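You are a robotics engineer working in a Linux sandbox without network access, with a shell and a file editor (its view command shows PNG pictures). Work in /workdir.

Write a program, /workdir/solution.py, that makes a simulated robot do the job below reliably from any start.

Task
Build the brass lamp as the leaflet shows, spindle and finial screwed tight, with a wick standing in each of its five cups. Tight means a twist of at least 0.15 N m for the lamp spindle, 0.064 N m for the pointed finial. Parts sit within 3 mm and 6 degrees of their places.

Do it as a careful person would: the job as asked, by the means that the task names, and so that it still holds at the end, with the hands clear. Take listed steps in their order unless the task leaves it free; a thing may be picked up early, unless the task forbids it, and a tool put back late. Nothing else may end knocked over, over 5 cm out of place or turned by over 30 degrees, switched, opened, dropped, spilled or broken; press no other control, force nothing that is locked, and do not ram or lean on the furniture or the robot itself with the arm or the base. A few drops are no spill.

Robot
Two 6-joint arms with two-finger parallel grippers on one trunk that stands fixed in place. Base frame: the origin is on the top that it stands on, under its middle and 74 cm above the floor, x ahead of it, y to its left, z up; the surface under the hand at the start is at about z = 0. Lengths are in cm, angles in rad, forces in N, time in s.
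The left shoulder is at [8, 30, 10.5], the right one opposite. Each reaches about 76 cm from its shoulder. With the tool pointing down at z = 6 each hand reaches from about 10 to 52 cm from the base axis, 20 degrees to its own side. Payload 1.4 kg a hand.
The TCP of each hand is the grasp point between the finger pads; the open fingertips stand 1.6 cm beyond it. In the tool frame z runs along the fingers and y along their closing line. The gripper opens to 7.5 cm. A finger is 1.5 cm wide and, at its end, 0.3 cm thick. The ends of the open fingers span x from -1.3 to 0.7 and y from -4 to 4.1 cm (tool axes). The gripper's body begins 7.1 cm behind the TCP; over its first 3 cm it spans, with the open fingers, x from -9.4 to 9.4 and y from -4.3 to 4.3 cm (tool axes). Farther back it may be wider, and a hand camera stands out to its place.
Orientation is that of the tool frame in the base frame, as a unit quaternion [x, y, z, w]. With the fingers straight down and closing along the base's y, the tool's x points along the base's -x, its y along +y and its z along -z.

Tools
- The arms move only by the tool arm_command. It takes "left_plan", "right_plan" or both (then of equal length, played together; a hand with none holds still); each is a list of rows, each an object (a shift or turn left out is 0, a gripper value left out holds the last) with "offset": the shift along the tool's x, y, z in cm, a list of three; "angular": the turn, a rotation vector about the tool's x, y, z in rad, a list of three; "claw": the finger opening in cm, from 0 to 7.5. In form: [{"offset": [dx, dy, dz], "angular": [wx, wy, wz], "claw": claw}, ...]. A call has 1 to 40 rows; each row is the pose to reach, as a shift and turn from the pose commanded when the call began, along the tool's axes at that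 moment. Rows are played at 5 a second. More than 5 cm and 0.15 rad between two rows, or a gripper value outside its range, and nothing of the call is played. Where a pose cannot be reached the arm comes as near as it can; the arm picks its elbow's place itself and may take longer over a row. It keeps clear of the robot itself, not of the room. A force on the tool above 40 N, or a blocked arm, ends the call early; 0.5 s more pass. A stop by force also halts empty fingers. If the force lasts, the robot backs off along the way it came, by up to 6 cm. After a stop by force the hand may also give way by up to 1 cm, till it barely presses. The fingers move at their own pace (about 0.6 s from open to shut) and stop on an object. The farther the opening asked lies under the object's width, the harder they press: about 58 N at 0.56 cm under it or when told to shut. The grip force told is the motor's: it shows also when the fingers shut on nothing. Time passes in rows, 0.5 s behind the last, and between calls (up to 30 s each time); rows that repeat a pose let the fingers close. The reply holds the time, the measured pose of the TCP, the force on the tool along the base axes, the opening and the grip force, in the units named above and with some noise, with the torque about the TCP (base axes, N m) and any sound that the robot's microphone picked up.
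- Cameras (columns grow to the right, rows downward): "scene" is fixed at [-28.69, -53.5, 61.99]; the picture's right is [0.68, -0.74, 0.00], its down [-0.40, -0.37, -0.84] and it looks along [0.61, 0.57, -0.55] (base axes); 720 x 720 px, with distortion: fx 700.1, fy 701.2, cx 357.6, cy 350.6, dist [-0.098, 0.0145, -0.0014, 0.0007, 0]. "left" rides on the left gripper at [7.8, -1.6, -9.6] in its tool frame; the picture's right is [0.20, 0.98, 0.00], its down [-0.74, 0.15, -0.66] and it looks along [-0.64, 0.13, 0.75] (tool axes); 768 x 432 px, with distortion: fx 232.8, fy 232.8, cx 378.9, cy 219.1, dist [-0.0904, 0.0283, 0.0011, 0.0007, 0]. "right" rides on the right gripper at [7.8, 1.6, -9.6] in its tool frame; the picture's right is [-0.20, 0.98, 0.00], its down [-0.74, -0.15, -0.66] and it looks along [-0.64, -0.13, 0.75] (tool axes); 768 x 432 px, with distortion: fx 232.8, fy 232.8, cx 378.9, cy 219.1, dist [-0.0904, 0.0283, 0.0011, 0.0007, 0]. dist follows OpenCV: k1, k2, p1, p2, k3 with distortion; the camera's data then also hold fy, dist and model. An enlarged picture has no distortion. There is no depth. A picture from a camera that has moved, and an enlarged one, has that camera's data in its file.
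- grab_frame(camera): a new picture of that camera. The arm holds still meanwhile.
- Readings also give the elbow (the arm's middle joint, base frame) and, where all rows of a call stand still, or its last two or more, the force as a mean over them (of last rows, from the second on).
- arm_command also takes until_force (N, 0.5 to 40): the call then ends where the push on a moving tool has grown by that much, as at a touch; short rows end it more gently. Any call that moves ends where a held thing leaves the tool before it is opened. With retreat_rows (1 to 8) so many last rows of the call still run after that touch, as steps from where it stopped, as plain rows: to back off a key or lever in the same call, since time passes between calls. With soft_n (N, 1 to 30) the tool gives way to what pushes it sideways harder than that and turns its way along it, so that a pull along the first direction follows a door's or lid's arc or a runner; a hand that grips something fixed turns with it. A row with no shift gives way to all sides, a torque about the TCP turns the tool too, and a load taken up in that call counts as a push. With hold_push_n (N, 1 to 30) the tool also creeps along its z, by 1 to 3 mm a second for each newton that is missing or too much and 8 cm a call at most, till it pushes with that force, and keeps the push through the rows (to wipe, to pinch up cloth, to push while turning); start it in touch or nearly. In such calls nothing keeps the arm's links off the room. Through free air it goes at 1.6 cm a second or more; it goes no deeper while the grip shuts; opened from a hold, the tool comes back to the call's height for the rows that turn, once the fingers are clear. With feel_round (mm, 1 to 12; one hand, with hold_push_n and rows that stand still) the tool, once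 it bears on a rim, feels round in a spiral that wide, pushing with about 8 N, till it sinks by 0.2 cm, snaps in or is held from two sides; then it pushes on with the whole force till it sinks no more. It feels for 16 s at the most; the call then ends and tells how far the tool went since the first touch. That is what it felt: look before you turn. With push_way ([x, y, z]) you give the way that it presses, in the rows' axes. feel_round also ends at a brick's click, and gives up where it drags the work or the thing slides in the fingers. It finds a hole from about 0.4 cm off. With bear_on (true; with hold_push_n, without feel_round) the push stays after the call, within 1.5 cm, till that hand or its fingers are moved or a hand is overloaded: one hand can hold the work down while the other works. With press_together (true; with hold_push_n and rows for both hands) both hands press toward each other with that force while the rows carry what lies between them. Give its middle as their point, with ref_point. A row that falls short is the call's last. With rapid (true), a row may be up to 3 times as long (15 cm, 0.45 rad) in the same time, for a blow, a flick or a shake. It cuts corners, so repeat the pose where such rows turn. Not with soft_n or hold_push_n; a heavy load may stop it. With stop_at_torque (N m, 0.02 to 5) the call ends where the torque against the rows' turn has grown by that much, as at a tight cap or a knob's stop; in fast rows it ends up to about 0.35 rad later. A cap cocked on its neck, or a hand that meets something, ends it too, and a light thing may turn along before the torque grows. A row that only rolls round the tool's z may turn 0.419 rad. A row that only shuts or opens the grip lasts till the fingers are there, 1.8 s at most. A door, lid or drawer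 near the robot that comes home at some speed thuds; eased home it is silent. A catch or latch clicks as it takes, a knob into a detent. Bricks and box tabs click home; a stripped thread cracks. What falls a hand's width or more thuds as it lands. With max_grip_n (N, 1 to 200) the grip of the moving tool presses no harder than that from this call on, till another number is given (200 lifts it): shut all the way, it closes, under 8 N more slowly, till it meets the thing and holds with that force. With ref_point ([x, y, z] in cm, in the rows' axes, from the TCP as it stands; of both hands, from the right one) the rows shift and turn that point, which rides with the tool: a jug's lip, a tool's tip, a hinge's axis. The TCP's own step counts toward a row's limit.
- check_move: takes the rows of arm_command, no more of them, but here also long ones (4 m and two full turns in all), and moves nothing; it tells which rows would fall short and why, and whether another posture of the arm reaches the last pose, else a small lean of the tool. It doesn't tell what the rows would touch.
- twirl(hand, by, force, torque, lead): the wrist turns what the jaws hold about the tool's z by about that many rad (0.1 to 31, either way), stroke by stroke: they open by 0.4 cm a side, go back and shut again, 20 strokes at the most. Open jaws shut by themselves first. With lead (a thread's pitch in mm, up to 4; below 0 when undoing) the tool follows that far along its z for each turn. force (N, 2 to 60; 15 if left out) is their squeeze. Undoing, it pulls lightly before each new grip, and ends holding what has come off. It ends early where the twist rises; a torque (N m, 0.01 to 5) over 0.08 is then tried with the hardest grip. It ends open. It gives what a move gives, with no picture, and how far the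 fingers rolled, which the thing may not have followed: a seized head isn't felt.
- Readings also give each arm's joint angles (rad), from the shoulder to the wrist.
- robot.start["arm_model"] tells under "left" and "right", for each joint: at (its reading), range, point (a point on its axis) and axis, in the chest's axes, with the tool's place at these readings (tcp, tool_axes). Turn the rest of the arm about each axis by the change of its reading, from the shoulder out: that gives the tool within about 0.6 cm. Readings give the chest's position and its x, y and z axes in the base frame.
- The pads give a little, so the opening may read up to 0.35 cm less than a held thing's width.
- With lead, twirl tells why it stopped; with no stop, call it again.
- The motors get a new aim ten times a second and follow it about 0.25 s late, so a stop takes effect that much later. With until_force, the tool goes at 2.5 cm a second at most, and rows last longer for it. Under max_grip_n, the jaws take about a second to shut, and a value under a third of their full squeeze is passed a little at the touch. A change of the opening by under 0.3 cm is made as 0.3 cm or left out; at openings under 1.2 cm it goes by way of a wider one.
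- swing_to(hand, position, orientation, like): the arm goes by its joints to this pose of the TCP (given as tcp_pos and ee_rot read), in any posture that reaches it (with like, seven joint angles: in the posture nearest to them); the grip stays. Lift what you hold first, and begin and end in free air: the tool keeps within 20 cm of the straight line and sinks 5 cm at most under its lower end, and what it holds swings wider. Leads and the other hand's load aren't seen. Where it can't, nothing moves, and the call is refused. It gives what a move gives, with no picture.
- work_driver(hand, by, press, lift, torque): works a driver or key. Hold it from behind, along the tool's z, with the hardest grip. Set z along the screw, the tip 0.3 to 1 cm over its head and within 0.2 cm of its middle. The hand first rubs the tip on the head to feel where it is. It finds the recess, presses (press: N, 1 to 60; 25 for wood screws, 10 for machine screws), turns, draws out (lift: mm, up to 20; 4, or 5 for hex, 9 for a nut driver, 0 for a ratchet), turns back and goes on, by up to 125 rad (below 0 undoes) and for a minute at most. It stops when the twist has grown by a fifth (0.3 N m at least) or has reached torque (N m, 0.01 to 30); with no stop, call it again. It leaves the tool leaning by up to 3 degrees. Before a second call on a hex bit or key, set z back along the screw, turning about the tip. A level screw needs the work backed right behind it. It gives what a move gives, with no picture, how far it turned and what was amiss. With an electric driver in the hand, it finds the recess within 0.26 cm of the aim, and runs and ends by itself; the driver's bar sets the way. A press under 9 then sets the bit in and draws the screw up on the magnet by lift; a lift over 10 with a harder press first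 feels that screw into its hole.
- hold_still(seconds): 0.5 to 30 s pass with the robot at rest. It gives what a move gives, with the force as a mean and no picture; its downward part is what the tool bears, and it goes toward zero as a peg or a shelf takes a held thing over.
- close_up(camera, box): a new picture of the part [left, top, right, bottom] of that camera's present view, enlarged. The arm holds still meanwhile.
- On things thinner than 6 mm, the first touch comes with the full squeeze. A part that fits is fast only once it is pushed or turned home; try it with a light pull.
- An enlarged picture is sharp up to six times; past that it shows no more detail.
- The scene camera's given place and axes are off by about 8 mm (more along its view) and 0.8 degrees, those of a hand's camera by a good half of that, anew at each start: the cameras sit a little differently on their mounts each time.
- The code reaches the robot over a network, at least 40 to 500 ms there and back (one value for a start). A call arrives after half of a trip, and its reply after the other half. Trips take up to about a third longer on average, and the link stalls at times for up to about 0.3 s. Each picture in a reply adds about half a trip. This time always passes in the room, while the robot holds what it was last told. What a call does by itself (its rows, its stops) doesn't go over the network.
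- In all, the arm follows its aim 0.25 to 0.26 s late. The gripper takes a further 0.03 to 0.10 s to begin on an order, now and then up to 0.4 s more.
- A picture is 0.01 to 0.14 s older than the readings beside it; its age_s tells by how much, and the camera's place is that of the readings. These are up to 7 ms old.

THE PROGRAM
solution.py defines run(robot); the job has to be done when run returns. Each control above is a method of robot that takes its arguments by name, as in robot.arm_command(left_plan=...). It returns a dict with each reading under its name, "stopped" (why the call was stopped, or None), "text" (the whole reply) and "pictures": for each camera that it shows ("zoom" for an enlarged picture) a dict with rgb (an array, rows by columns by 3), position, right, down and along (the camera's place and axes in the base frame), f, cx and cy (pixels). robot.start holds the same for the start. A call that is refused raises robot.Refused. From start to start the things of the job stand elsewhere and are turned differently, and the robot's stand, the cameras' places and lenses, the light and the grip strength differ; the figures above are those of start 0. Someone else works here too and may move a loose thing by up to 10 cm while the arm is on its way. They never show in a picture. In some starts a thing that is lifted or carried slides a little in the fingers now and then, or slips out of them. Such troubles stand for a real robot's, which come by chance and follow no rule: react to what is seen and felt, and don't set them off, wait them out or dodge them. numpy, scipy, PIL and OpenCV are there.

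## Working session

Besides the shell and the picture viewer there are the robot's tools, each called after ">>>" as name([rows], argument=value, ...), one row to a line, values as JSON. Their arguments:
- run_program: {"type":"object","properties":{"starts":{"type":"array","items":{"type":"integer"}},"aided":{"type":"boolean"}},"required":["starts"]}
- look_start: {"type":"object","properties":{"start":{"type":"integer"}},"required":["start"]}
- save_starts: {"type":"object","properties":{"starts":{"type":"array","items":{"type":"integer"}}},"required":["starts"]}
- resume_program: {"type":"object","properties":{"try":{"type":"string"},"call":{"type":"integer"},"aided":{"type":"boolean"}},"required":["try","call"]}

Start 0 reads:
time: 0.0
left_tcp_pos: [39.97, 29.67, 11.72]
left_ee_rot: [-0.004, 1.0, -0.004, 0.004]
left_force: [-0.5, -0.2, 0.2]
left_wrist_torque: [-0.01, -0.02, 0.0]
left_finger_gap: 7.49
left_grasp_force: 0.0
left_joint angles: [0.003, 0.429, 0.0, 1.332, 1.374, 1.562, 0.014]
left_elbow: [19.0, 29.91, 34.5]
right_tcp_pos: [39.93, -29.64, 13.08]
right_ee_rot: [0.003, 1.0, 0.005, 0.004]
right_force: [0.4, 0.0, 1.1]
right_wrist_torque: [0.0, 0.06, -0.04]
right_finger_gap: 7.49
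right_grasp_force: 0.0
right_joint angles: [0.003, 0.433, 0.0, 1.272, 1.429, 1.562, 0.012]
right_elbow: [19.08, -29.88, 34.52]
chest position: [0.02, 0.01, 10.51]
chest axes: [[1.0, 0.0, 0.0], [0.0, 1.0, 0.0], [0.0, 0.0, 1.0]]
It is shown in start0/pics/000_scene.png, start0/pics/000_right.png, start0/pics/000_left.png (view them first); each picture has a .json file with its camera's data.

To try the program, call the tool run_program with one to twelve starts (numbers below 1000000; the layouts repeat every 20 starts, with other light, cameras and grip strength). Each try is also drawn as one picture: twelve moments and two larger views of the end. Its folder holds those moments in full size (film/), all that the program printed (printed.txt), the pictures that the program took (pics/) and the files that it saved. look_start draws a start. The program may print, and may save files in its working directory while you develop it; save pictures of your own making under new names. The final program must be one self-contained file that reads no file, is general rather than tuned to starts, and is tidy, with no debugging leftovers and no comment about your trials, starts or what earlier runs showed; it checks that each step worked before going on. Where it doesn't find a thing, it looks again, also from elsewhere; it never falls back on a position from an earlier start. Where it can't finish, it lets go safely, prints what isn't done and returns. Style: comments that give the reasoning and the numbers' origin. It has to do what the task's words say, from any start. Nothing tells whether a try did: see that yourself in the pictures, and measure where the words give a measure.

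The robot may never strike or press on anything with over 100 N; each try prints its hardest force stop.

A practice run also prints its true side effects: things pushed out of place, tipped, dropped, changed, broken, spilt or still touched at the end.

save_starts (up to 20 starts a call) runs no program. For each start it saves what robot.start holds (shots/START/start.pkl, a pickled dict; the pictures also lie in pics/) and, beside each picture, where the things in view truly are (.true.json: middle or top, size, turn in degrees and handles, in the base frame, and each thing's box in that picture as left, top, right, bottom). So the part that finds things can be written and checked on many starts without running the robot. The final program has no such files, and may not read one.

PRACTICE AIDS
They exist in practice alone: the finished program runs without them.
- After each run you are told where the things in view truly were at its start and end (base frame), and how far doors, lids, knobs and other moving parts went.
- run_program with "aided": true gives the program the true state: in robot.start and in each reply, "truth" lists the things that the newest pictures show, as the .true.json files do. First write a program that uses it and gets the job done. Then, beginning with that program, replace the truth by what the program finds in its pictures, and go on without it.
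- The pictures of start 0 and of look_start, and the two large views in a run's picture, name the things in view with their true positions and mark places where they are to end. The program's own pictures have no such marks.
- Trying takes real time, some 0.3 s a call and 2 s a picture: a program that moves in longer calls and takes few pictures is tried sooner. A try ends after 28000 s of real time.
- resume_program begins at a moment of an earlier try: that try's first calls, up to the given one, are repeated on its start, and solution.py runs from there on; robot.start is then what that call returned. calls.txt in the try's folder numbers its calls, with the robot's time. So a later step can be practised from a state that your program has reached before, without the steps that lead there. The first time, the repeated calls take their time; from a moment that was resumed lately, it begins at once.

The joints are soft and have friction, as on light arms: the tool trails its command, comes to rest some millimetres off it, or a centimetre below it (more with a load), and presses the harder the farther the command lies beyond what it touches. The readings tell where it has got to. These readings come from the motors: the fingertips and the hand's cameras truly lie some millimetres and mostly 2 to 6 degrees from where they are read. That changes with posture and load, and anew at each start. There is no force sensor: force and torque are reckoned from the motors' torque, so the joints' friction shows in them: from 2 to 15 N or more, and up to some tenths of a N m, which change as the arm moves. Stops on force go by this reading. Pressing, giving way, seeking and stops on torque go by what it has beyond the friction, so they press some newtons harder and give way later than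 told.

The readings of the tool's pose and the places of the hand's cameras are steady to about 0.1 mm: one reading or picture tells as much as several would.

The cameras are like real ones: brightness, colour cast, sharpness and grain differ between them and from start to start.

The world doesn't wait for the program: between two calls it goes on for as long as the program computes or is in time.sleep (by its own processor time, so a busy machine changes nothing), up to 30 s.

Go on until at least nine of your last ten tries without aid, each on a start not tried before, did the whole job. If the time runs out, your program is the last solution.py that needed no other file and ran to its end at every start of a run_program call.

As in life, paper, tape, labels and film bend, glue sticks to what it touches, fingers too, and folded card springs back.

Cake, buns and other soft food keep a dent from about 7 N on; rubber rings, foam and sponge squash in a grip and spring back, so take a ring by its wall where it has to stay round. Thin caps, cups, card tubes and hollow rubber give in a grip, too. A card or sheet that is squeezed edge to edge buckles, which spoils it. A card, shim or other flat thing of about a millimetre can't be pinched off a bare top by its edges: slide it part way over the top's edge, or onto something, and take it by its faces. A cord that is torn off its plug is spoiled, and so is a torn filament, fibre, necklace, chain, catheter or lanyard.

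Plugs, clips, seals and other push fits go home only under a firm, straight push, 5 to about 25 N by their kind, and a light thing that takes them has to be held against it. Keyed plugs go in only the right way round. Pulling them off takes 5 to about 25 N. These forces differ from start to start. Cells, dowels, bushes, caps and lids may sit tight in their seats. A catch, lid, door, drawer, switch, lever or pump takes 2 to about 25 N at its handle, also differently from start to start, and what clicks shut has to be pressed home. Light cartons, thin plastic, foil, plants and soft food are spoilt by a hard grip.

```bash
cd /workdir; ls -laR . | head -50; cat start0/pics/*.json; nproc; free -g; python3 -V; pip list 2>/dev/null
```

```text
.:
total 16
drwxr-xr-x  4 agent agent 4096 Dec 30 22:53 .
drwxr-xr-x 22 root  root  4096 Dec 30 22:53 ..
drwxr-xr-x  2 agent agent 4096 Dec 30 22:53 pics
drwxr-xr-x  3 agent agent 4096 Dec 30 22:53 start0

./pics:
total 8
drwxr-xr-x 2 agent agent 4096 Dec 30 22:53 .
drwxr-xr-x 4 agent agent 4096 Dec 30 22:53 ..

./start0:
total 12
drwxr-xr-x 3 agent agent 4096 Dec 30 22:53 .
drwxr-xr-x 4 agent agent 4096 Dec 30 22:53 ..
drwxr-xr-x 2 agent agent 4096 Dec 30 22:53 pics

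./start0/pics:
total 1616
drwxr-xr-x 2 agent agent   4096 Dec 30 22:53 .
drwxr-xr-x 3 agent agent   4096 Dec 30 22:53 ..
-rw-r--r-- 1 agent agent    273 Jan  1  1970 000_left.json
-rw-r--r-- 1 agent agent 390119 Jan  1  1970 000_left.png
-rw-r--r-- 1 agent agent    274 Jan  1  1970 000_right.json
-rw-r--r-- 1 agent agent 489001 Jan  1  1970 000_right.png
-rw-r--r-- 1 agent agent    274 Jan  1  1970 000_scene.json
-rw-r--r-- 1 agent agent 747069 Jan  1  1970 000_scene.png
{"position": [32.12, 27.99, 21.42], "right": [-0.2114, 0.9774, -0.0087], "down": [0.732, 0.1642, 0.6612], "along": [0.6476, 0.1335, -0.7502], "f": 232.8, "cx": 378.9, "cy": 219.1, "fy": 232.8, "dist": [-0.0904, 0.0283, 0.0011, 0.0007, 0], "model": "radial", "age_s": 0.052}{"position": [32.06, -28.08, 22.72], "right": [0.2109, 0.9775, 0.0117], "down": [0.7328, -0.166, 0.6598], "along": [0.6468, -0.1306, -0.7513], "f": 232.8, "cx": 378.9, "cy": 219.1, "fy": 232.8, "dist": [-0.0904, 0.0283, 0.0011, 0.0007, 0], "model": "radial", "age_s": 0.043}{"position": [-28.69, -53.5, 61.99], "right": [0.6773, -0.7357, 0.0], "down": [-0.4045, -0.3724, -0.8353], "along": [0.6145, 0.5657, -0.5498], "f": 700.1, "cx": 357.6, "cy": 350.6, "fy": 701.2, "dist": [-0.098, 0.0145, -0.0014, 0.0007, 0], "model": "radial", "age_s": 0.055}2
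               total        used        free      shared  buff/cache   available
Mem:               3           0           3           0           0           3
Swap:              0           0           0
Python 3.13.15
```

View /workdir/start0/pics/000_scene.png

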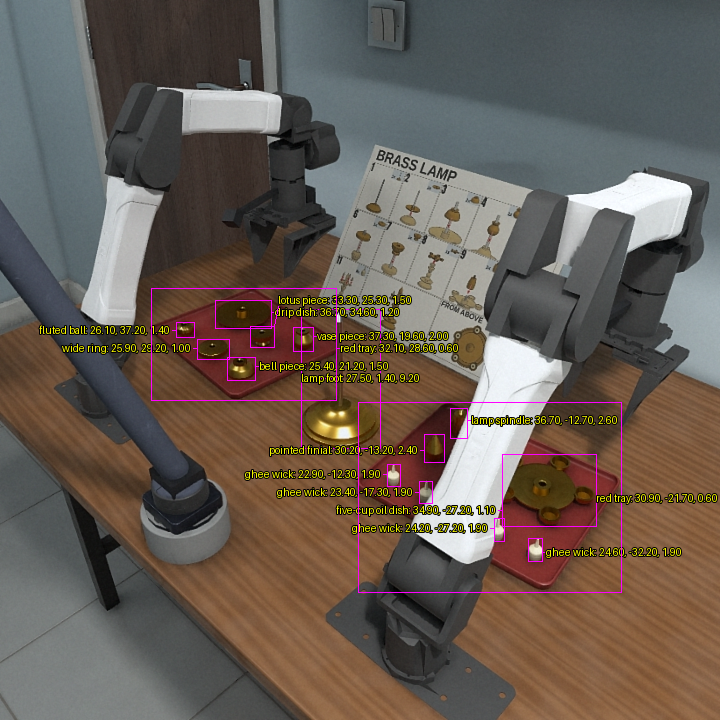

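View /workdir/start0/pics/000_right.png

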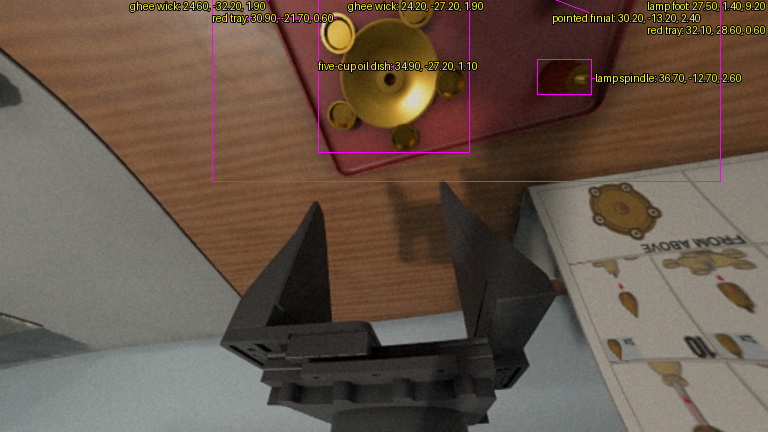

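View /workdir/start0/pics/000_left.png

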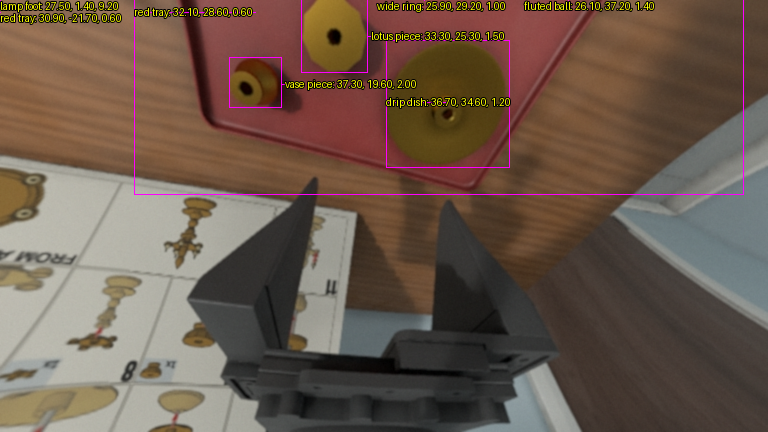

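>>> save_starts(starts=[0,1,2,3,4,5,6,7,8,9,10,11,12,13,14,15,16,17,18,19])

```text
shots/0: start.pkl, pics/000_scene.true.json, pics/000_right.true.json, pics/000_left.true.json
shots/1: start.pkl, pics/000_scene.true.json, pics/000_right.true.json, pics/000_left.true.json
shots/2: start.pkl, pics/000_scene.true.json, pics/000_right.true.json, pics/000_left.true.json
shots/3: start.pkl, pics/000_scene.true.json, pics/000_right.true.json, pics/000_left.true.json
shots/4: start.pkl, pics/000_scene.true.json, pics/000_right.true.json, pics/000_left.true.json
shots/5: start.pkl, pics/000_scene.true.json, pics/000_right.true.json, pics/000_left.true.json
shots/6: start.pkl, pics/000_scene.true.json, pics/000_right.true.json, pics/000_left.true.json
shots/7: start.pkl, pics/000_scene.true.json, pics/000_right.true.json, pics/000_left.true.json
shots/8: start.pkl, pics/000_scene.true.json, pics/000_right.true.json, pics/000_left.true.json
shots/9: start.pkl, pics/000_scene.true.json, pics/000_right.true.json, pics/000_left.true.json
shots/10: start.pkl, pics/000_scene.true.json, pics/000_right.true.json, pics/000_left.true.json
shots/11: start.pkl, pics/000_scene.true.json, pics/000_right.true.json, pics/000_left.true.json
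shots/12: start.pkl, pics/000_scene.true.json, pics/000_right.true.json, pics/000_left.true.json
shots/13: start.pkl, pics/000_scene.true.json, pics/000_right.true.json, pics/000_left.true.json
shots/14: start.pkl, pics/000_scene.true.json, pics/000_right.true.json, pics/000_left.true.json
shots/15: start.pkl, pics/000_scene.true.json, pics/000_right.true.json, pics/000_left.true.json
shots/16: start.pkl, pics/000_scene.true.json, pics/000_right.true.json, pics/000_left.true.json
shots/17: start.pkl, pics/000_scene.true.json, pics/000_right.true.json, pics/000_left.true.json
shots/18: start.pkl, pics/000_scene.true.json, pics/000_right.true.json, pics/000_left.true.json
shots/19: start.pkl, pics/000_scene.true.json, pics/000_right.true.json, pics/000_left.true.json
```

>>> look_start(start=1)

```text
time: 0.0
left_tcp_pos: [39.97, 29.66, 12.14]
left_ee_rot: [-0.004, 1.0, -0.003, 0.004]
left_force: [-0.1, -1.0, 0.4]
left_wrist_torque: [0.01, 0.01, 0.0]
left_finger_gap: 7.51
left_grasp_force: 0.1
left_joint angles: [0.005, 0.429, 0.0, 1.312, 1.389, 1.564, 0.012]
left_elbow: [19.0, 29.9, 34.49]
right_tcp_pos: [39.99, -29.69, 13.05]
right_ee_rot: [0.005, 1.0, 0.004, 0.004]
right_force: [0.2, 0.0, -0.4]
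right_wrist_torque: [0.02, -0.02, -0.01]
right_finger_gap: 7.51
right_grasp_force: 0.1
right_joint angles: [0.003, 0.435, 0.0, 1.271, 1.428, 1.562, 0.014]
right_elbow: [19.1, -29.99, 34.4]
chest position: [0.01, 0.01, 10.5]
chest axes: [[1.0, 0.0, 0.0], [0.0, 1.0, 0.0], [0.0, 0.0, 1.0]]
pictures: runs/002_start1/pics/000_scene.png, runs/002_start1/pics/000_right.png, runs/002_start1/pics/000_left.png
```

```bash
cd /workdir; ls shots/0 shots/0/pics runs/*; cat shots/0/pics/000_scene.true.json; python3 -c "
import pickle,pprint
d=pickle.load(open('shots/0/start.pkl','rb'))
for k,v in d.items():
    if k=='pictures':
        for c,p in v.items(): print(c,{a:(b if a!='rgb' else b.shape) for a,b in p.items()})
    else: print(k, v)
import numpy,scipy,cv2,PIL;print(numpy.__version__,scipy.__version__,cv2.__version__,PIL.__version__)
"; python3 -c "import matplotlib"; python3 -c "import torch"; python3 -c "import sklearn"; which gcc g++
```

```text
runs/002_start1:
pics

shots/0:
pics
start.pkl

shots/0/pics:
000_left.json
000_left.png
000_left.true.json
000_right.json
000_right.png
000_right.true.json
000_scene.json
000_scene.png
000_scene.true.json
{"time_s": 0.0, "things": [{"name": "lamp foot", "centre": [27.5, 1.4, 9.2], "size": [11.2, 11.2, 18.4], "yaw": 82.0, "tilt": 0, "foot_top_z": [0.0, 18.4], "box": [301, 309, 380, 448]}, {"name": "drip dish", "centre": [36.7, 34.6, 1.2], "size": [9.9, 9.9, 1.6], "yaw": -95.0, "tilt": 0, "foot_top_z": [0.4, 2.0], "box": [215, 300, 271, 328]}, {"name": "bell piece", "centre": [25.4, 21.2, 1.5], "size": [4.4, 4.4, 2.2], "yaw": -95.0, "tilt": 0, "foot_top_z": [0.4, 2.6], "box": [227, 357, 255, 380]}, {"name": "vase piece", "centre": [37.3, 19.6, 2.0], "size": [3.3, 3.3, 3.2], "yaw": -95.0, "tilt": 0, "foot_top_z": [0.4, 3.6], "box":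 [293, 327, 313, 351]}, {"name": "fluted ball", "centre": [26.1, 37.2, 1.4], "size": [3.2, 3.2, 2.0], "yaw": -95.0, "tilt": 0, "foot_top_z": [0.4, 2.4], "box": [176, 322, 194, 337]}, {"name": "wide ring", "centre": [25.9, 29.2, 1.0], "size": [5.0, 5.0, 1.2], "yaw": -95.0, "tilt": 0, "foot_top_z": [0.4, 1.6], "box": [197, 339, 229, 359]}, {"name": "lotus piece", "centre": [33.3, 25.3, 1.5], "size": [4.2, 4.2, 2.2], "yaw": -95.0, "tilt": 0, "foot_top_z": [0.4, 2.6], "box": [250, 326, 274, 347]}, {"name": "five-cup oil dish", "centre": [34.9, -27.2, 1.1], "size": [12.6, 12.1, 1.4], "yaw": -85.0, "tilt": 0, "foot_top_z": [0.4, 1.8], "box": [502, 454, 596, 526]}, {"name": "ghee wick", "centre": [22.9, -12.3, 1.9], "size": [1.6, 1.6, 3.0], "yaw": 95.0, "tilt": 0, "foot_top_z": [0.4, 3.4], "box": [387, 464, 400, 486]}, {"name": "ghee wick", "centre": [23.4, -17.3, 1.9], "size": [1.6, 1.6, 3.0], "yaw": 95.0, "tilt": 0, "foot_top_z": [0.4, 3.4], "box": [419, 481, 432, 503]}, {"name": "ghee wick", "centre": [24.2, -27.2, 1.9], "size": [1.6, 1.6, 3.0], "yaw": 95.0, "tilt": 0, "foot_top_z": [0.4, 3.4], "box": [494, 518, 504, 541]}, {"name": "ghee wick", "centre": [24.6, -32.2, 1.9], "size": [1.6, 1.6, 3.0], "yaw": 95.0, "tilt": 0, "foot_top_z": [0.4, 3.4], "box": [528, 538, 542, 561]}, {"name": "lamp spindle", "centre": [36.7, -12.7, 2.6], "size": [2.5, 2.5, 4.3], "yaw": 95.0, "tilt": 0, "foot_top_z": [0.4, 4.7], "box": [450, 408, 467, 438]}, {"name": "pointed finial", "centre": [30.2, -13.2, 2.4], "size": [2.5, 2.5, 4.0], "yaw": 95.0, "tilt": 0, "foot_top_z": [0.4, 4.4], "box": [424, 434, 444, 462]}, {"name": "red tray", "centre": [32.1, 28.6, 0.6], "size": [27.0, 22.0, 1.2], "yaw": -95.0, "tilt": 0, "foot_top_z": [0.0, 1.2], "box": [151, 288, 336, 400]}, {"name": "red tray", "centre":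 [30.9, -21.7, 0.6], "size": [27.0, 22.0, 1.2], "yaw": -85.0, "tilt": 0, "foot_top_z": [0.0, 1.2], "box": [358, 402, 621, 592]}]}stopped None
text time: 0.0
left_tcp_pos: [39.97, 29.67, 11.72]
left_ee_rot: [-0.004, 1.0, -0.004, 0.004]
left_force: [-0.5, -0.2, 0.2]
left_wrist_torque: [-0.01, -0.02, 0.0]
left_finger_gap: 7.49
left_grasp_force: 0.0
left_joint angles: [0.003, 0.429, 0.0, 1.332, 1.374, 1.562, 0.014]
left_elbow: [19.0, 29.91, 34.5]
right_tcp_pos: [39.93, -29.64, 13.08]
right_ee_rot: [0.003, 1.0, 0.005, 0.004]
right_force: [0.4, 0.0, 1.1]
right_wrist_torque: [0.0, 0.06, -0.04]
right_finger_gap: 7.49
right_grasp_force: 0.0
right_joint angles: [0.003, 0.433, 0.0, 1.272, 1.429, 1.562, 0.012]
right_elbow: [19.08, -29.88, 34.52]
chest position: [0.02, 0.01, 10.51]
chest axes: [[1.0, 0.0, 0.0], [0.0, 1.0, 0.0], [0.0, 0.0, 1.0]]
time 0.0
left_tcp_pos [39.97, 29.67, 11.72]
left_ee_rot [-0.004, 1.0, -0.004, 0.004]
left_force [-0.5, -0.2, 0.2]
left_wrist_torque [-0.01, -0.02, 0.0]
left_finger_gap 7.49
left_grasp_force 0.0
left_joint angles [0.003, 0.429, 0.0, 1.332, 1.374, 1.562, 0.014]
left_elbow [19.0, 29.91, 34.5]
right_tcp_pos [39.93, -29.64, 13.08]
right_ee_rot [0.003, 1.0, 0.005, 0.004]
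right_force [0.4, 0.0, 1.1]
right_wrist_torque [0.0, 0.06, -0.04]
right_finger_gap 7.49
right_grasp_force 0.0
right_joint angles [0.003, 0.433, 0.0, 1.272, 1.429, 1.562, 0.012]
right_elbow [19.08, -29.88, 34.52]
chest position [0.02, 0.01, 10.51]
chest axes [[1.0, 0.0, 0.0], [0.0, 1.0, 0.0], [0.0, 0.0, 1.0]]
scene {'position': array([-28.69, -53.5 ,  61.99]), 'right': array([ 0.6773, -0.7357,  0.    ]), 'down': array([-0.4045, -0.3724, -0.8353]), 'along': array([ 0.6145,  0.5657, -0.5498]), 'f': 700.1, 'cx': 357.6, 'cy': 350.6, 'fy': 701.2, 'dist': array([-0.098 ,  0.0145, -0.0014,  0.0007,  0.    ]), 'model': 'radial', 'age_s': 0.055, 'rgb': (720, 720, 3)}
right {'position': array([ 32.06, -28.08,  22.72]), 'right': array([0.2109, 0.9775, 0.0117]), 'down': array([ 0.7328, -0.166 ,  0.6598]), 'along': array([ 0.6468, -0.1306, -0.7513]), 'f': 232.8, 'cx': 378.9, 'cy': 219.1, 'fy': 232.8, 'dist': array([-0.0904,  0.0283,  0.0011,  0.0007,  0.    ]), 'model': 'radial', 'age_s': 0.043, 'rgb': (432, 768, 3)}
left {'position': array([32.12, 27.99, 21.42]), 'right': array([-0.2114,  0.9774, -0.0087]), 'down': array([0.732 , 0.1642, 0.6612]), 'along': array([ 0.6476,  0.1335, -0.7502]), 'f': 232.8, 'cx': 378.9, 'cy': 219.1, 'fy': 232.8, 'dist': array([-0.0904,  0.0283,  0.0011,  0.0007,  0.    ]), 'model': 'radial', 'age_s': 0.052, 'rgb': (432, 768, 3)}
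arm_model {'left': {'at': [0.00401, 0.42918, 0.0, 1.33099, 1.37288, 1.56277, 0.01361], 'range': [[-2.58309, 3.01942], [-1.53589, 2.05949], [0.0, 0.0], [0.03491, 3.05433], [-1.53589, 1.53589], [0.03491, 3.10669], [-2.05949, 2.05949]], 'point': [[6.0, 30.0, -4.09], [8.0, 29.99, 0.0], [8.0, 29.99, 0.0], [18.98, 29.95, 24.01], [44.18, 29.84, 25.29], [48.19, 29.83, 17.93], [44.27, 29.82, 14.36]], 'axis': [[0.0, 0.0, -1.0], [0.004, 1.0, 0.0], [0.0, 0.0, 0.0], [0.004, 1.0, 0.0], [0.004, 1.0, 0.0], [1.0, -0.004, 0.0085], [-0.0085, 0.008, 0.9999]], 'slides': [False, False, False, False, False, False, False], 'tcp': [39.98, 29.67, 1.23], 'tool_axes': [[-0.9999, -0.0096, -0.0084], [-0.0095, 0.9999, -0.0081], [0.0085, -0.008, -0.9999]]}, 'right': {'at': [0.00436, 0.43284, 0.0, 1.27235, 1.4289, 1.5612, 0.01187], 'range': [[-2.58309, 3.01942], [-1.53589, 2.05949], [0.0, 0.0], [0.03491, 3.05433], [-1.53589, 1.53589], [0.03491, 3.10669], [-2.05949, 2.05949]], 'point': [[6.0, -30.0, -4.09], [8.0, -29.99, 0.0], [8.0, -29.99, 0.0], [19.07, -29.94, 23.97], [44.16, -29.83, 26.63], [48.16, -29.82, 19.26], [44.24, -29.8, 15.7]], 'axis': [[0.0, 0.0, 1.0], [-0.0043, 1.0, 0.0], [0.0, 0.0, 0.0], [-0.0043, 1.0, 0.0], [-0.0043, 1.0, 0.0], [-1.0, -0.0043, -0.0073], [0.0073, 0.0096, -0.9999]], 'slides': [False, False, False, False, False, False, False], 'tcp': [39.93, -29.64, 2.57], 'tool_axes': [[-0.9999, 0.0076, -0.0072], [0.0076, 0.9999, 0.0096], [0.0073, 0.0096, -0.9999]]}}
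2.3.5 1.16.1 4.12.0 12.3.0Traceback (most recent call last):
  File "<string>", line 1, in <module>
    import matplotlib
ModuleNotFoundError: No module named 'matplotlib'
Traceback (most recent call last):
  File "<string>", line 1, in <module>
    import torch
ModuleNotFoundError: No module named 'torch'
Traceback (most recent call last):
  File "<string>", line 1, in <module>
    import sklearn
ModuleNotFoundError: No module named 'sklearn'
which: no gcc in (/usr/local/sbin:/usr/local/bin:/usr/sbin:/usr/bin:/sbin:/bin)
which: no g++ in (/usr/local/sbin:/usr/local/bin:/usr/sbin:/usr/bin:/sbin:/bin)
```

View /workdir/runs/002_start1/pics/000_scene.png

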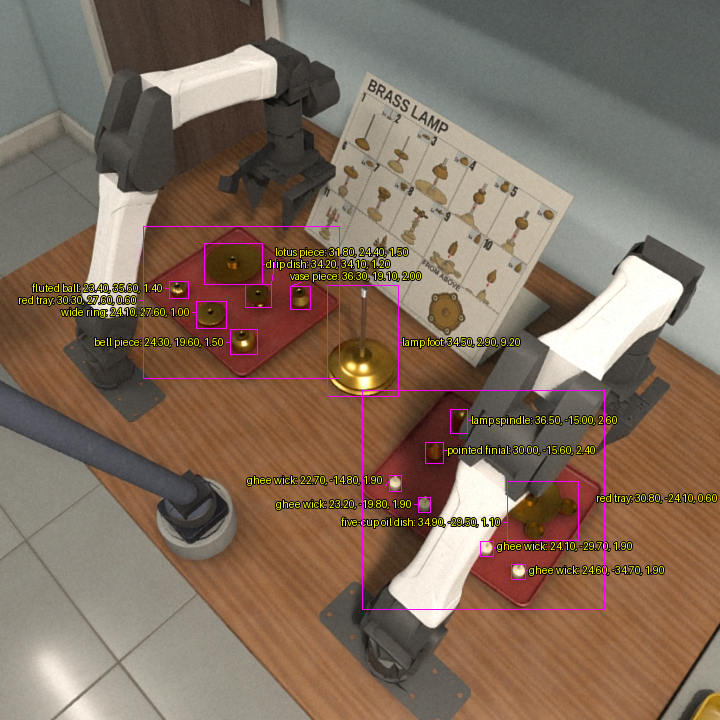

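```bash
cd /workdir; cat > /tmp/a.py <<'E'
import json,pickle,numpy as np,cv2
ims=[]
for s in range(20):
    T={}
    for c in ['scene','left','right']:
        for t in json.load(open(f'shots/{s}/pics/000_{c}.true.json'))['things']:
            T[(t['name'],tuple(t['centre']))]=t
    d=pickle.load(open(f'shots/{s}/start.pkl','rb'))
    print(s,'cam',d['pictures']['scene']['position'],d['pictures']['scene']['f'],d['pictures']['left']['f'],d['pictures']['right']['f'],d['chest position'],d['left_tcp_pos'],d['right_tcp_pos'])
    print('   ',' | '.join(f"{k[0].split()[0]+'_'+k[0].split()[1][:2]} {k[1][0]},{k[1][1]} y{t['yaw']:.0f}" for k,t in sorted(T.items()) if 'wick' not in k[0]))
    if s<3: print({k[0]:t['size'] for k,t in T.items()})
    ims.append(cv2.resize(d['pictures']['scene']['rgb'][:,:,::-1],(400,400),interpolation=cv2.INTER_AREA))
cv2.imwrite('/tmp/m.png',np.vstack([np.hstack(ims[i*5:i*5+5]) for i in range(4)]))
E
python3 /tmp/a.py
```

```text
0 cam [-28.69 -53.5   61.99] 700.1 232.8 232.8 [0.02, 0.01, 10.51] [39.97, 29.67, 11.72] [39.93, -29.64, 13.08]
    bell_pi 25.4,21.2 y-95 | drip_di 36.7,34.6 y-95 | five-cup_oi 34.9,-27.2 y-85 | fluted_ba 26.1,37.2 y-95 | lamp_fo 27.5,1.4 y82 | lamp_sp 36.7,-12.7 y95 | lotus_pi 33.3,25.3 y-95 | pointed_fi 30.2,-13.2 y95 | red_tr 30.9,-21.7 y-85 | red_tr 32.1,28.6 y-95 | vase_pi 37.3,19.6 y-95 | wide_ri 25.9,29.2 y-95
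{'lamp foot': [11.2, 11.2, 18.4], 'drip dish': [9.9, 9.9, 1.6], 'bell piece': [4.4, 4.4, 2.2], 'vase piece': [3.3, 3.3, 3.2], 'fluted ball': [3.2, 3.2, 2.0], 'wide ring': [5.0, 5.0, 1.2], 'lotus piece': [4.2, 4.2, 2.2], 'five-cup oil dish': [12.6, 12.1, 1.4], 'ghee wick': [1.6, 1.6, 3.0], 'lamp spindle': [2.5, 2.5, 4.3], 'pointed finial': [2.5, 2.5, 4.0], 'red tray': [27.0, 22.0, 1.2]}
1 cam [-13.89 -41.41  87.61] 704.4 232.8 232.8 [0.01, 0.01, 10.5] [39.97, 29.66, 12.14] [39.99, -29.69, 13.05]
    bell_pi 24.3,19.6 y-90 | drip_di 34.2,34.1 y-90 | five-cup_oi 34.9,-29.5 y-84 | fluted_ba 23.4,35.6 y-90 | lamp_fo 34.5,2.9 y-86 | lamp_sp 36.5,-15.0 y96 | lotus_pi 31.8,24.4 y-90 | pointed_fi 30.0,-15.6 y96 | red_tr 30.3,27.6 y-90 | red_tr 30.8,-24.1 y-84 | vase_pi 36.3,19.1 y-90 | wide_ri 24.1,27.6 y-90
{'lamp foot': [11.2, 11.2, 18.4], 'drip dish': [9.9, 9.9, 1.6], 'bell piece': [4.4, 4.4, 2.2], 'vase piece': [3.3, 3.3, 3.2], 'fluted ball': [3.2, 3.2, 2.0], 'wide ring': [5.0, 5.0, 1.2], 'lotus piece': [4.2, 4.2, 2.2], 'five-cup oil dish': [12.6, 12.1, 1.4], 'ghee wick': [1.6, 1.6, 3.0], 'lamp spindle': [2.5, 2.5, 4.3], 'pointed finial': [2.5, 2.5, 4.0], 'red tray': [27.0, 22.0, 1.2]}
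2 cam [-6.18 54.23 84.85] 767.5 232.8 232.8 [-0.01, 0.01, 10.51] [39.91, 29.65, 13.65] [39.98, -29.69, 13.08]
    bell_pi 25.0,24.0 y-93 | drip_di 35.8,37.8 y-93 | five-cup_oi 33.2,-25.2 y-96 | fluted_ba 25.1,40.0 y-93 | lamp_fo 24.6,7.5 y-4 | lamp_sp 37.5,-11.2 y84 | lotus_pi 32.8,28.3 y-93 | pointed_fi 31.1,-10.6 y84 | red_tr 31.5,31.6 y-93 | vase_pi 37.0,22.8 y-93 | wide_ri 25.3,32.0 y-93
{'lamp foot': [11.2, 11.2, 18.4], 'drip dish': [9.9, 9.9, 1.6], 'bell piece': [4.4, 4.4, 2.2], 'vase piece': [3.3, 3.3, 3.2], 'fluted ball': [3.2, 3.2, 2.0], 'wide ring': [5.0, 5.0, 1.2], 'lotus piece': [4.2, 4.2, 2.2], 'five-cup oil dish': [12.6, 12.1, 1.4], 'ghee wick': [1.6, 1.6, 3.0], 'lamp spindle': [2.5, 2.5, 4.3], 'pointed finial': [2.5, 2.5, 4.0], 'red tray': [27.0, 22.0, 1.2]}
3 cam [  6.2   -3.21 105.86] 753.1 232.8 232.8 [0.01, -0.01, 10.51] [39.97, 29.63, 13.04] [40.0, -29.69, 13.05]
    bell_pi 24.4,19.5 y-88 | drip_di 33.8,34.3 y-88 | five-cup_oi 35.5,-30.3 y-86 | fluted_ba 23.0,35.5 y-88 | lamp_fo 33.3,1.9 y37 | lamp_sp 37.4,-15.8 y94 | lotus_pi 31.7,24.6 y-88 | pointed_fi 30.9,-16.3 y94 | red_tr 31.6,-24.8 y-86 | vase_pi 36.4,19.5 y-88 | wide_ri 23.9,27.5 y-88
4 cam [-12.03  40.71  93.38] 759.3 232.8 232.8 [-0.0, -0.01, 10.49] [39.95, 29.63, 13.04] [39.98, -29.68, 13.06]
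    bell_pi 26.5,20.5 y-78 | drip_di 33.4,36.7 y-78 | five-cup_oi 35.3,-31.6 y-95 | fluted_ba 22.5,36.0 y-78 | lamp_fo 36.9,3.0 y147 | lamp_sp 39.5,-17.6 y85 | lotus_pi 32.9,26.7 y-78 | pointed_fi 33.0,-17.0 y85 | red_tr 32.3,-25.5 y-95 | vase_pi 38.4,22.5 y-78 | wide_ri 24.7,28.3 y-78
5 cam [-32.5   62.73 106.15] 885.0 232.8 232.8 [0.01, 0.01, 10.5] [39.95, 29.64, 13.02] [39.93, -29.75, 13.05]
    bell_pi 26.9,15.8 y-91 | drip_di 37.1,30.2 y-91 | five-cup_oi 34.9,-33.1 y-85 | fluted_ba 26.3,31.8 y-91 | lamp_fo 27.9,-4.3 y101 | lamp_sp 36.7,-18.6 y95 | lotus_pi 34.5,20.5 y-91 | pointed_fi 30.2,-19.1 y95 | red_tr 33.0,23.8 y-91 | vase_pi 38.9,15.2 y-91 | wide_ri 26.8,23.8 y-91
6 cam [-14.77 -79.55 111.82] 885.0 232.8 232.8 [-0.0, -0.01, 10.5] [40.0, 29.63, 13.04] [39.94, -29.71, 13.09]
    bell_pi 20.0,16.1 y-85 | drip_di 28.6,31.5 y-85 | five-cup_oi 27.9,-35.1 y-96 | fluted_ba 17.7,32.0 y-85 | lamp_fo 20.7,-3.1 y57 | lamp_le 51.4,9.8 y-87 | lamp_sp 32.5,-21.2 y84 | lotus_pi 27.0,21.6 y-85 | pointed_fi 26.0,-20.5 y84 | red_tr 25.1,-29.0 y-96 | red_tr 25.2,24.7 y-85 | vase_pi 32.0,16.8 y-85 | wide_ri 19.1,24.1 y-85
7 cam [-26.53 -54.85 115.39] 885.0 232.8 232.8 [0.0, -0.0, 10.51] [39.99, 29.68, 13.34] [39.98, -29.7, 13.07]
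    bell_pi 24.2,18.7 y-98 | drip_di 36.1,31.6 y-98 | five-cup_oi 33.6,-30.4 y-96 | fluted_ba 25.6,34.6 y-98 | lamp_fo 25.6,-0.1 y171 | lamp_sp 38.0,-16.4 y84 | lotus_pi 32.3,22.4 y-98 | pointed_fi 31.5,-15.8 y84 | red_tr 30.7,-24.3 y-96 | red_tr 31.2,25.8 y-98 | vase_pi 36.0,16.5 y-98 | wide_ri 25.1,26.6 y-98
8 cam [-19.95 -30.26  87.99] 802.7 232.8 232.8 [-0.0, 0.02, 10.52] [39.9, 29.63, 11.66] [40.0, -29.69, 13.07]
    bell_pi 23.3,27.7 y-102 | drip_di 36.1,39.8 y-102 | five-cup_oi 36.9,-25.7 y-87 | fluted_ba 25.8,43.5 y-102 | lamp_fo 36.8,7.5 y173 | lamp_sp 39.1,-11.3 y93 | lotus_pi 31.7,30.8 y-102 | pointed_fi 32.6,-11.6 y93 | red_tr 30.8,34.3 y-102 | vase_pi 35.0,24.7 y-102 | wide_ri 24.8,35.5 y-102
9 cam [-69.05 -68.31 131.46] 885.0 232.8 232.8 [0.01, 0.01, 10.5] [39.99, 29.68, 12.09] [39.89, -29.68, 13.08]
    bell_pi 24.5,22.8 y-88 | drip_di 34.0,37.6 y-88 | five-cup_oi 32.7,-27.6 y-98 | fluted_ba 23.2,38.8 y-88 | lamp_fo 29.8,6.8 y-92 | lamp_sp 37.6,-13.8 y82 | lotus_pi 31.8,27.9 y-88 | pointed_fi 31.2,-12.9 y82 | red_tr 30.0,-21.4 y-98 | red_tr 30.2,31.0 y-88 | vase_pi 36.5,22.7 y-88 | wide_ri 24.0,30.8 y-88
10 cam [-21.01 -40.39  71.87] 804.9 232.8 232.8 [0.0, -0.0, 10.49] [39.94, 29.65, 13.07] [39.94, -29.69, 13.05]
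    bell_pi 25.5,27.5 y-90 | drip_di 35.5,41.9 y-90 | five-cup_oi 34.2,-19.4 y-95 | fluted_ba 24.7,43.5 y-90 | lamp_fo 34.9,11.9 y-6 | lamp_sp 38.4,-5.4 y85 | lotus_pi 33.0,32.3 y-90 | pointed_fi 31.9,-4.9 y85 | red_tr 31.5,35.5 y-90 | vase_pi 37.5,27.0 y-90 | wide_ri 25.3,35.5 y-90
11 cam [  6.19 -13.6  103.37] 696.4 232.8 232.8 [0.01, -0.01, 10.5] [39.98, 29.69, 11.92] [39.99, -29.67, 13.08]
    bell_pi 24.0,24.5 y-94 | drip_di 34.9,38.3 y-94 | five-cup_oi 34.0,-25.2 y-99 | fluted_ba 24.3,40.5 y-94 | lamp_fo 26.5,7.3 y1 | lamp_sp 39.2,-11.6 y81 | lotus_pi 31.8,28.8 y-94 | pointed_fi 32.8,-10.5 y81 | red_tr 30.5,32.1 y-94 | vase_pi 35.9,23.2 y-94 | wide_ri 24.3,32.5 y-94
12 cam [ -1.28 -38.26  89.52] 746.8 232.8 232.8 [-0.0, -0.01, 10.51] [39.93, 29.7, 13.36] [39.99, -29.69, 13.04]
    bell_pi 25.5,22.5 y-90 | drip_di 35.5,36.9 y-90 | five-cup_oi 34.6,-22.0 y-87 | fluted_ba 24.7,38.5 y-90 | lamp_fo 32.4,7.2 y28 | lamp_le 56.4,-5.2 y-91 | lamp_sp 37.0,-7.6 y93 | lotus_pi 33.0,27.3 y-90 | pointed_fi 30.5,-7.9 y93 | red_tr 30.8,-16.4 y-87 | red_tr 31.5,30.5 y-90 | vase_pi 37.5,22.0 y-90 | wide_ri 25.3,30.5 y-90
13 cam [  4.84   2.08 104.82] 805.2 232.8 232.8 [-0.01, 0.0, 10.47] [39.97, 29.67, 13.22] [39.94, -29.66, 13.08]
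    bell_pi 25.5,17.7 y-89 | drip_di 35.3,32.3 y-89 | five-cup_oi 33.7,-30.1 y-96 | fluted_ba 24.5,33.7 y-89 | lamp_fo 27.8,2.8 y160 | lamp_sp 38.1,-16.2 y84 | lotus_pi 32.9,22.6 y-89 | pointed_fi 31.6,-15.5 y84 | red_tr 31.4,25.8 y-89 | vase_pi 37.5,17.4 y-89 | wide_ri 25.2,25.7 y-89
14 cam [-30.54  56.47  73.8 ] 864.4 232.8 232.8 [0.01, -0.0, 10.5] [39.93, 29.64, 11.61] [39.99, -29.65, 13.09]
    bell_pi 19.3,27.6 y-91 | drip_di 29.4,41.9 y-91 | five-cup_oi 30.3,-19.2 y-91 | fluted_ba 18.7,43.6 y-91 | lamp_fo 30.3,12.0 y146 | lamp_sp 33.7,-5.0 y89 | lotus_pi 26.8,32.3 y-91 | pointed_fi 27.2,-4.8 y89 | red_tr 25.4,35.5 y-91 | vase_pi 31.2,26.9 y-91 | wide_ri 19.2,35.6 y-91
15 cam [-42.63  49.09 106.78] 885.0 232.8 232.8 [0.01, -0.01, 10.49] [39.96, 29.67, 13.56] [39.97, -29.71, 13.06]
    bell_pi 24.9,12.7 y-91 | drip_di 35.1,27.0 y-91 | five-cup_oi 35.2,-36.0 y-86 | fluted_ba 24.4,28.7 y-91 | lamp_fo 37.0,-3.4 y-95 | lamp_sp 37.3,-21.5 y94 | lotus_pi 32.5,17.4 y-91 | pointed_fi 30.8,-21.9 y94 | red_tr 31.3,-30.4 y-86 | vase_pi 36.9,12.0 y-91 | wide_ri 24.8,20.7 y-91
16 cam [-14.36 -37.46  89.39] 691.2 232.8 232.8 [-0.01, 0.01, 10.52] [39.96, 29.7, 13.27] [39.99, -29.64, 13.08]
    bell_pi 24.9,22.5 y-96 | drip_di 36.4,35.9 y-96 | five-cup_oi 33.1,-30.7 y-103 | fluted_ba 25.8,38.5 y-96 | lamp_fo 28.3,1.5 y-80 | lamp_sp 39.2,-17.4 y77 | lotus_pi 32.9,26.6 y-96 | pointed_fi 32.9,-16.0 y77 | red_tr 31.0,-24.3 y-103 | red_tr 31.7,29.9 y-96 | vase_pi 36.8,20.8 y-96 | wide_ri 25.6,30.5 y-96
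17 cam [-12.03  74.97 114.3 ] 885.0 232.8 232.8 [-0.0, 0.0, 10.51] [39.99, 29.63, 13.58] [39.96, -29.7, 13.05]
    bell_pi 27.4,20.7 y-87 | drip_di 36.7,35.7 y-87 | five-cup_oi 35.6,-30.0 y-82 | fluted_ba 25.8,36.7 y-87 | lamp_fo 31.6,1.6 y45 | lamp_sp 36.6,-15.4 y98 | lotus_pi 34.7,25.9 y-87 | pointed_fi 30.2,-16.3 y98 | red_tr 33.0,29.0 y-87 | vase_pi 39.4,20.8 y-87 | wide_ri 26.8,28.7 y-87
18 cam [ -3.22 -32.41  89.48] 745.7 232.8 232.8 [0.01, 0.0, 10.5] [39.9, 29.65, 13.03] [39.98, -29.68, 13.07]
    bell_pi 25.0,29.1 y-93 | drip_di 35.8,43.0 y-93 | five-cup_oi 34.3,-19.2 y-95 | fluted_ba 25.1,45.1 y-93 | lamp_fo 23.7,12.1 y88 | lamp_sp 38.4,-5.2 y85 | lotus_pi 32.8,33.5 y-93 | pointed_fi 31.9,-4.7 y85 | red_tr 31.4,36.7 y-93 | vase_pi 36.9,27.9 y-93 | wide_ri 25.3,37.1 y-93
19 cam [ -51.78 -101.54  121.18] 885.0 232.8 232.8 [-0.0, -0.01, 10.5] [39.94, 29.62, 11.36] [39.9, -29.67, 13.07]
    bell_pi 26.6,21.6 y-89 | drip_di 36.3,36.2 y-89 | five-cup_oi 35.5,-29.6 y-90 | fluted_ba 25.5,37.5 y-89 | lamp_fo 26.1,2.0 y-56 | lamp_le 58.2,11.1 y-91 | lamp_sp 38.7,-15.3 y90 | lotus_pi 34.0,26.5 y-89 | pointed_fi 32.2,-15.3 y90 | red_tr 32.1,-23.8 y-90 | red_tr 32.5,29.7 y-89 | vase_pi 38.7,21.3 y-89 | wide_ri 26.3,29.6 y-89
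```

View /tmp/m.png

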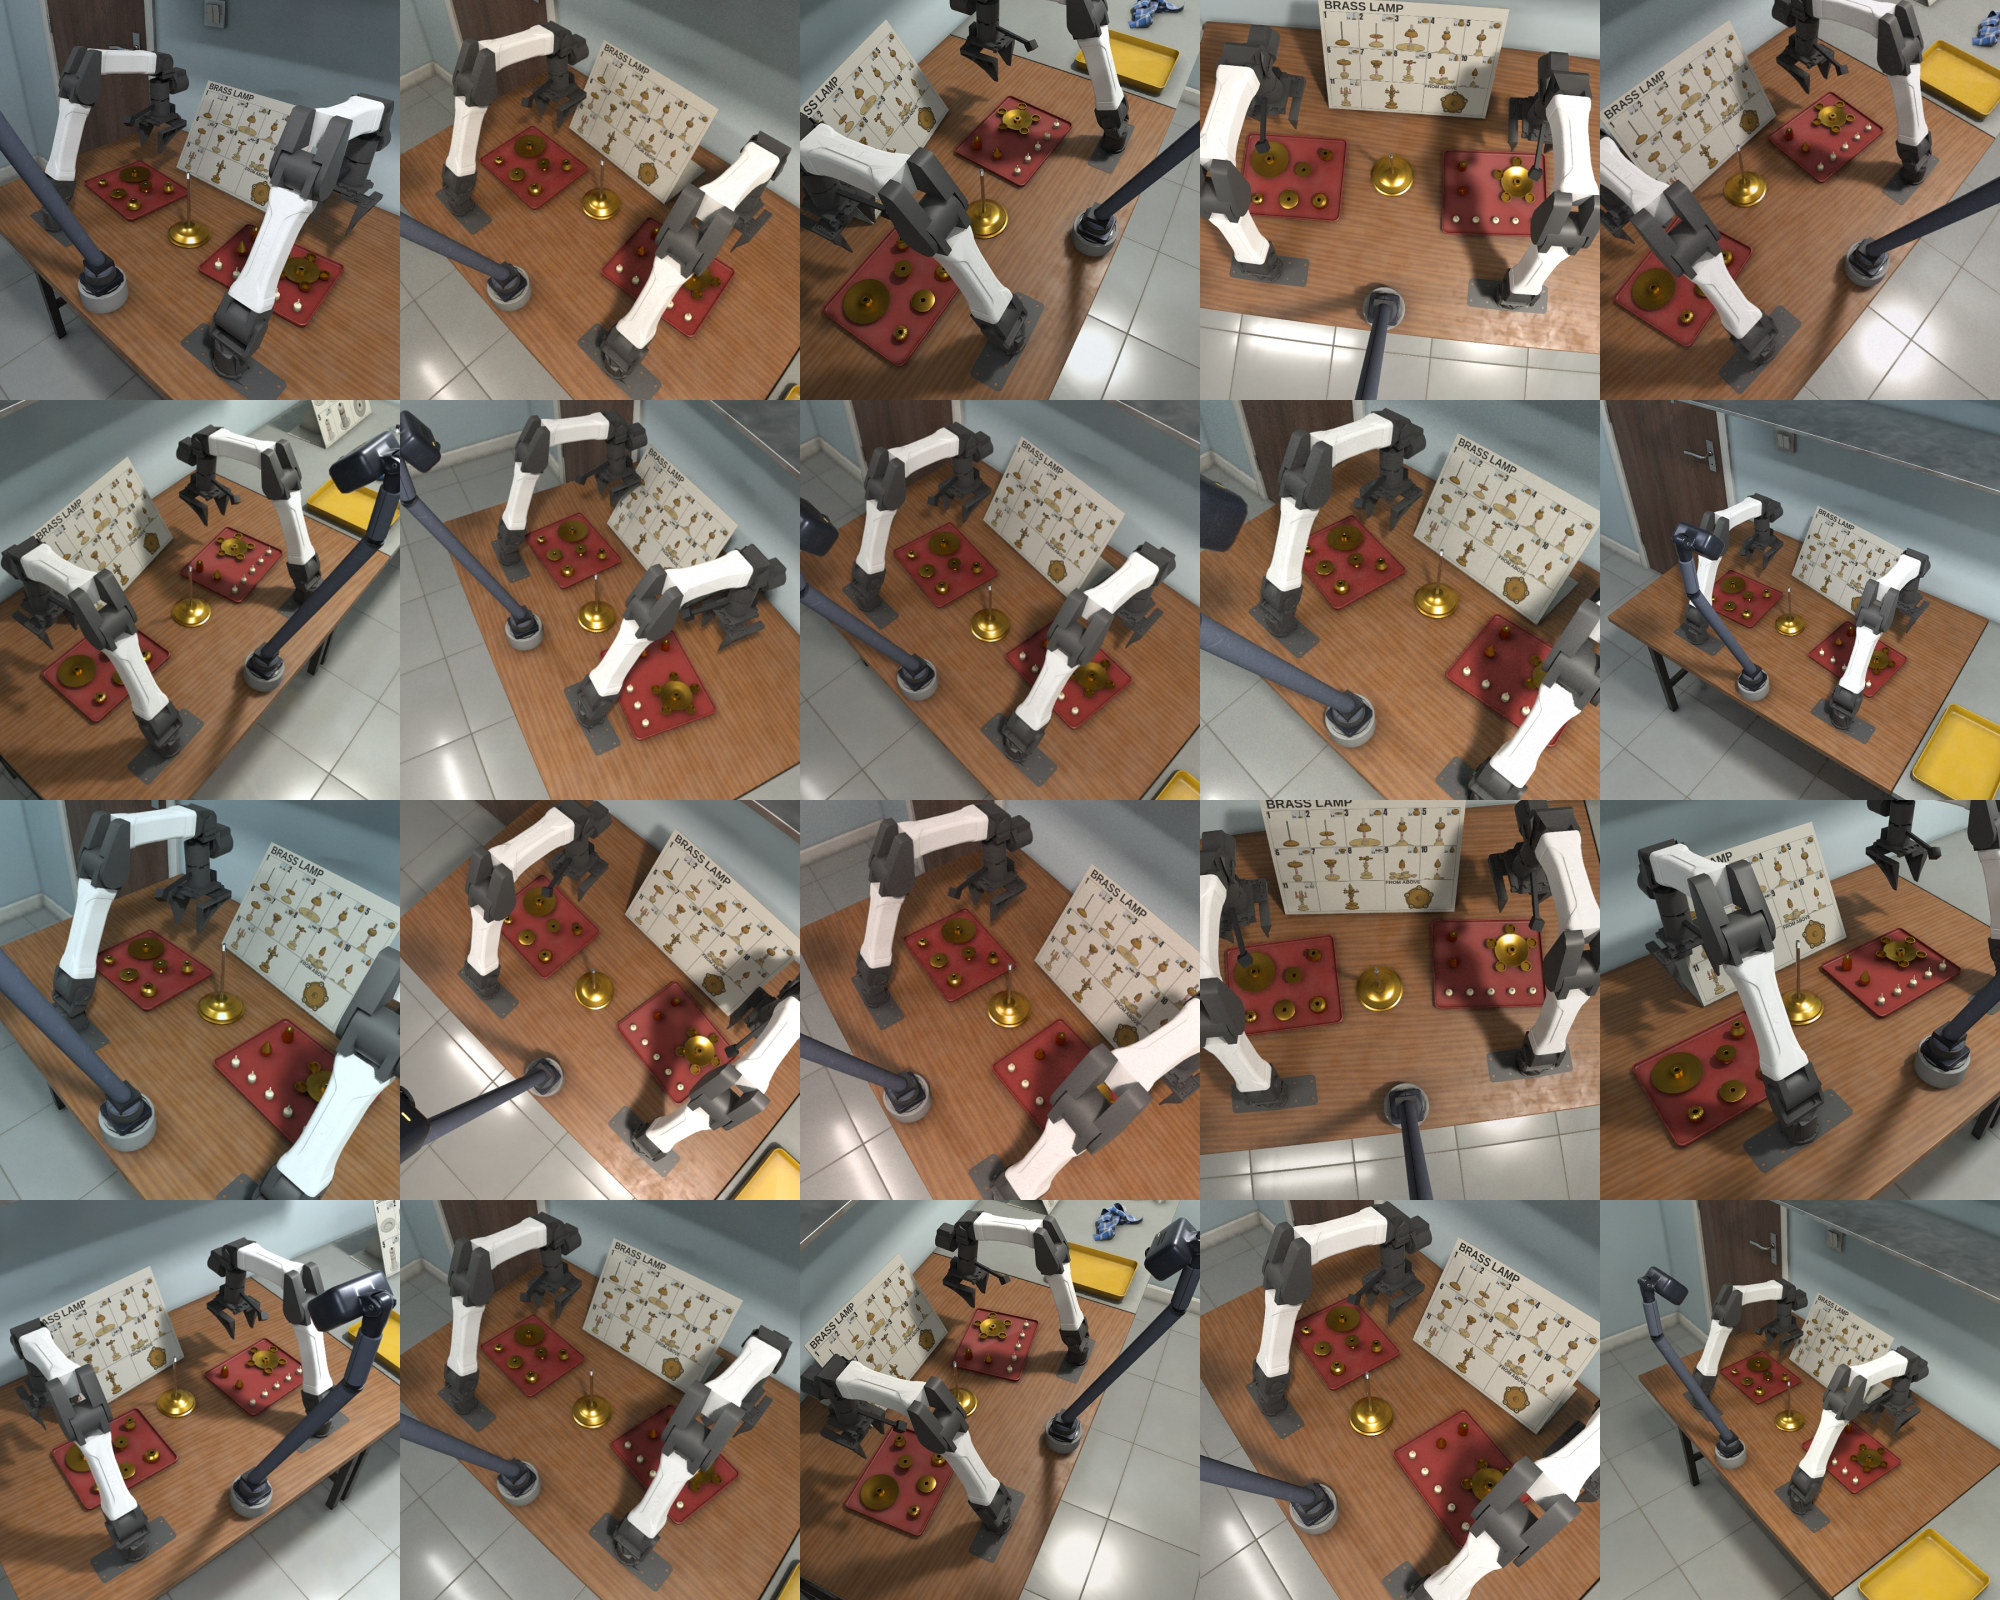

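```bash
cd /workdir; cat > solution.py <<'E'
import numpy as np, cv2
def run(robot):
    print([a for a in dir(robot) if not a.startswith('_')])
    print(robot.start.keys())
    boxes=[[200,0,570,230],[210,10,400,130],[380,10,570,130],[210,100,400,220],[380,100,570,220],[20,230,280,410],[290,250,410,370],[420,250,660,440]]
    for b in boxes:
        r=robot.close_up(camera='scene',box=b)
        print({k:(v if k!='pictures' else {c:{a:(b if a!='rgb' else b.shape) for a,b in p.items()} for c,p in v.items()}) for k,v in r.items() if k!='truth'})
    print(r.get('truth'))
E
```

```text
(no output)
```

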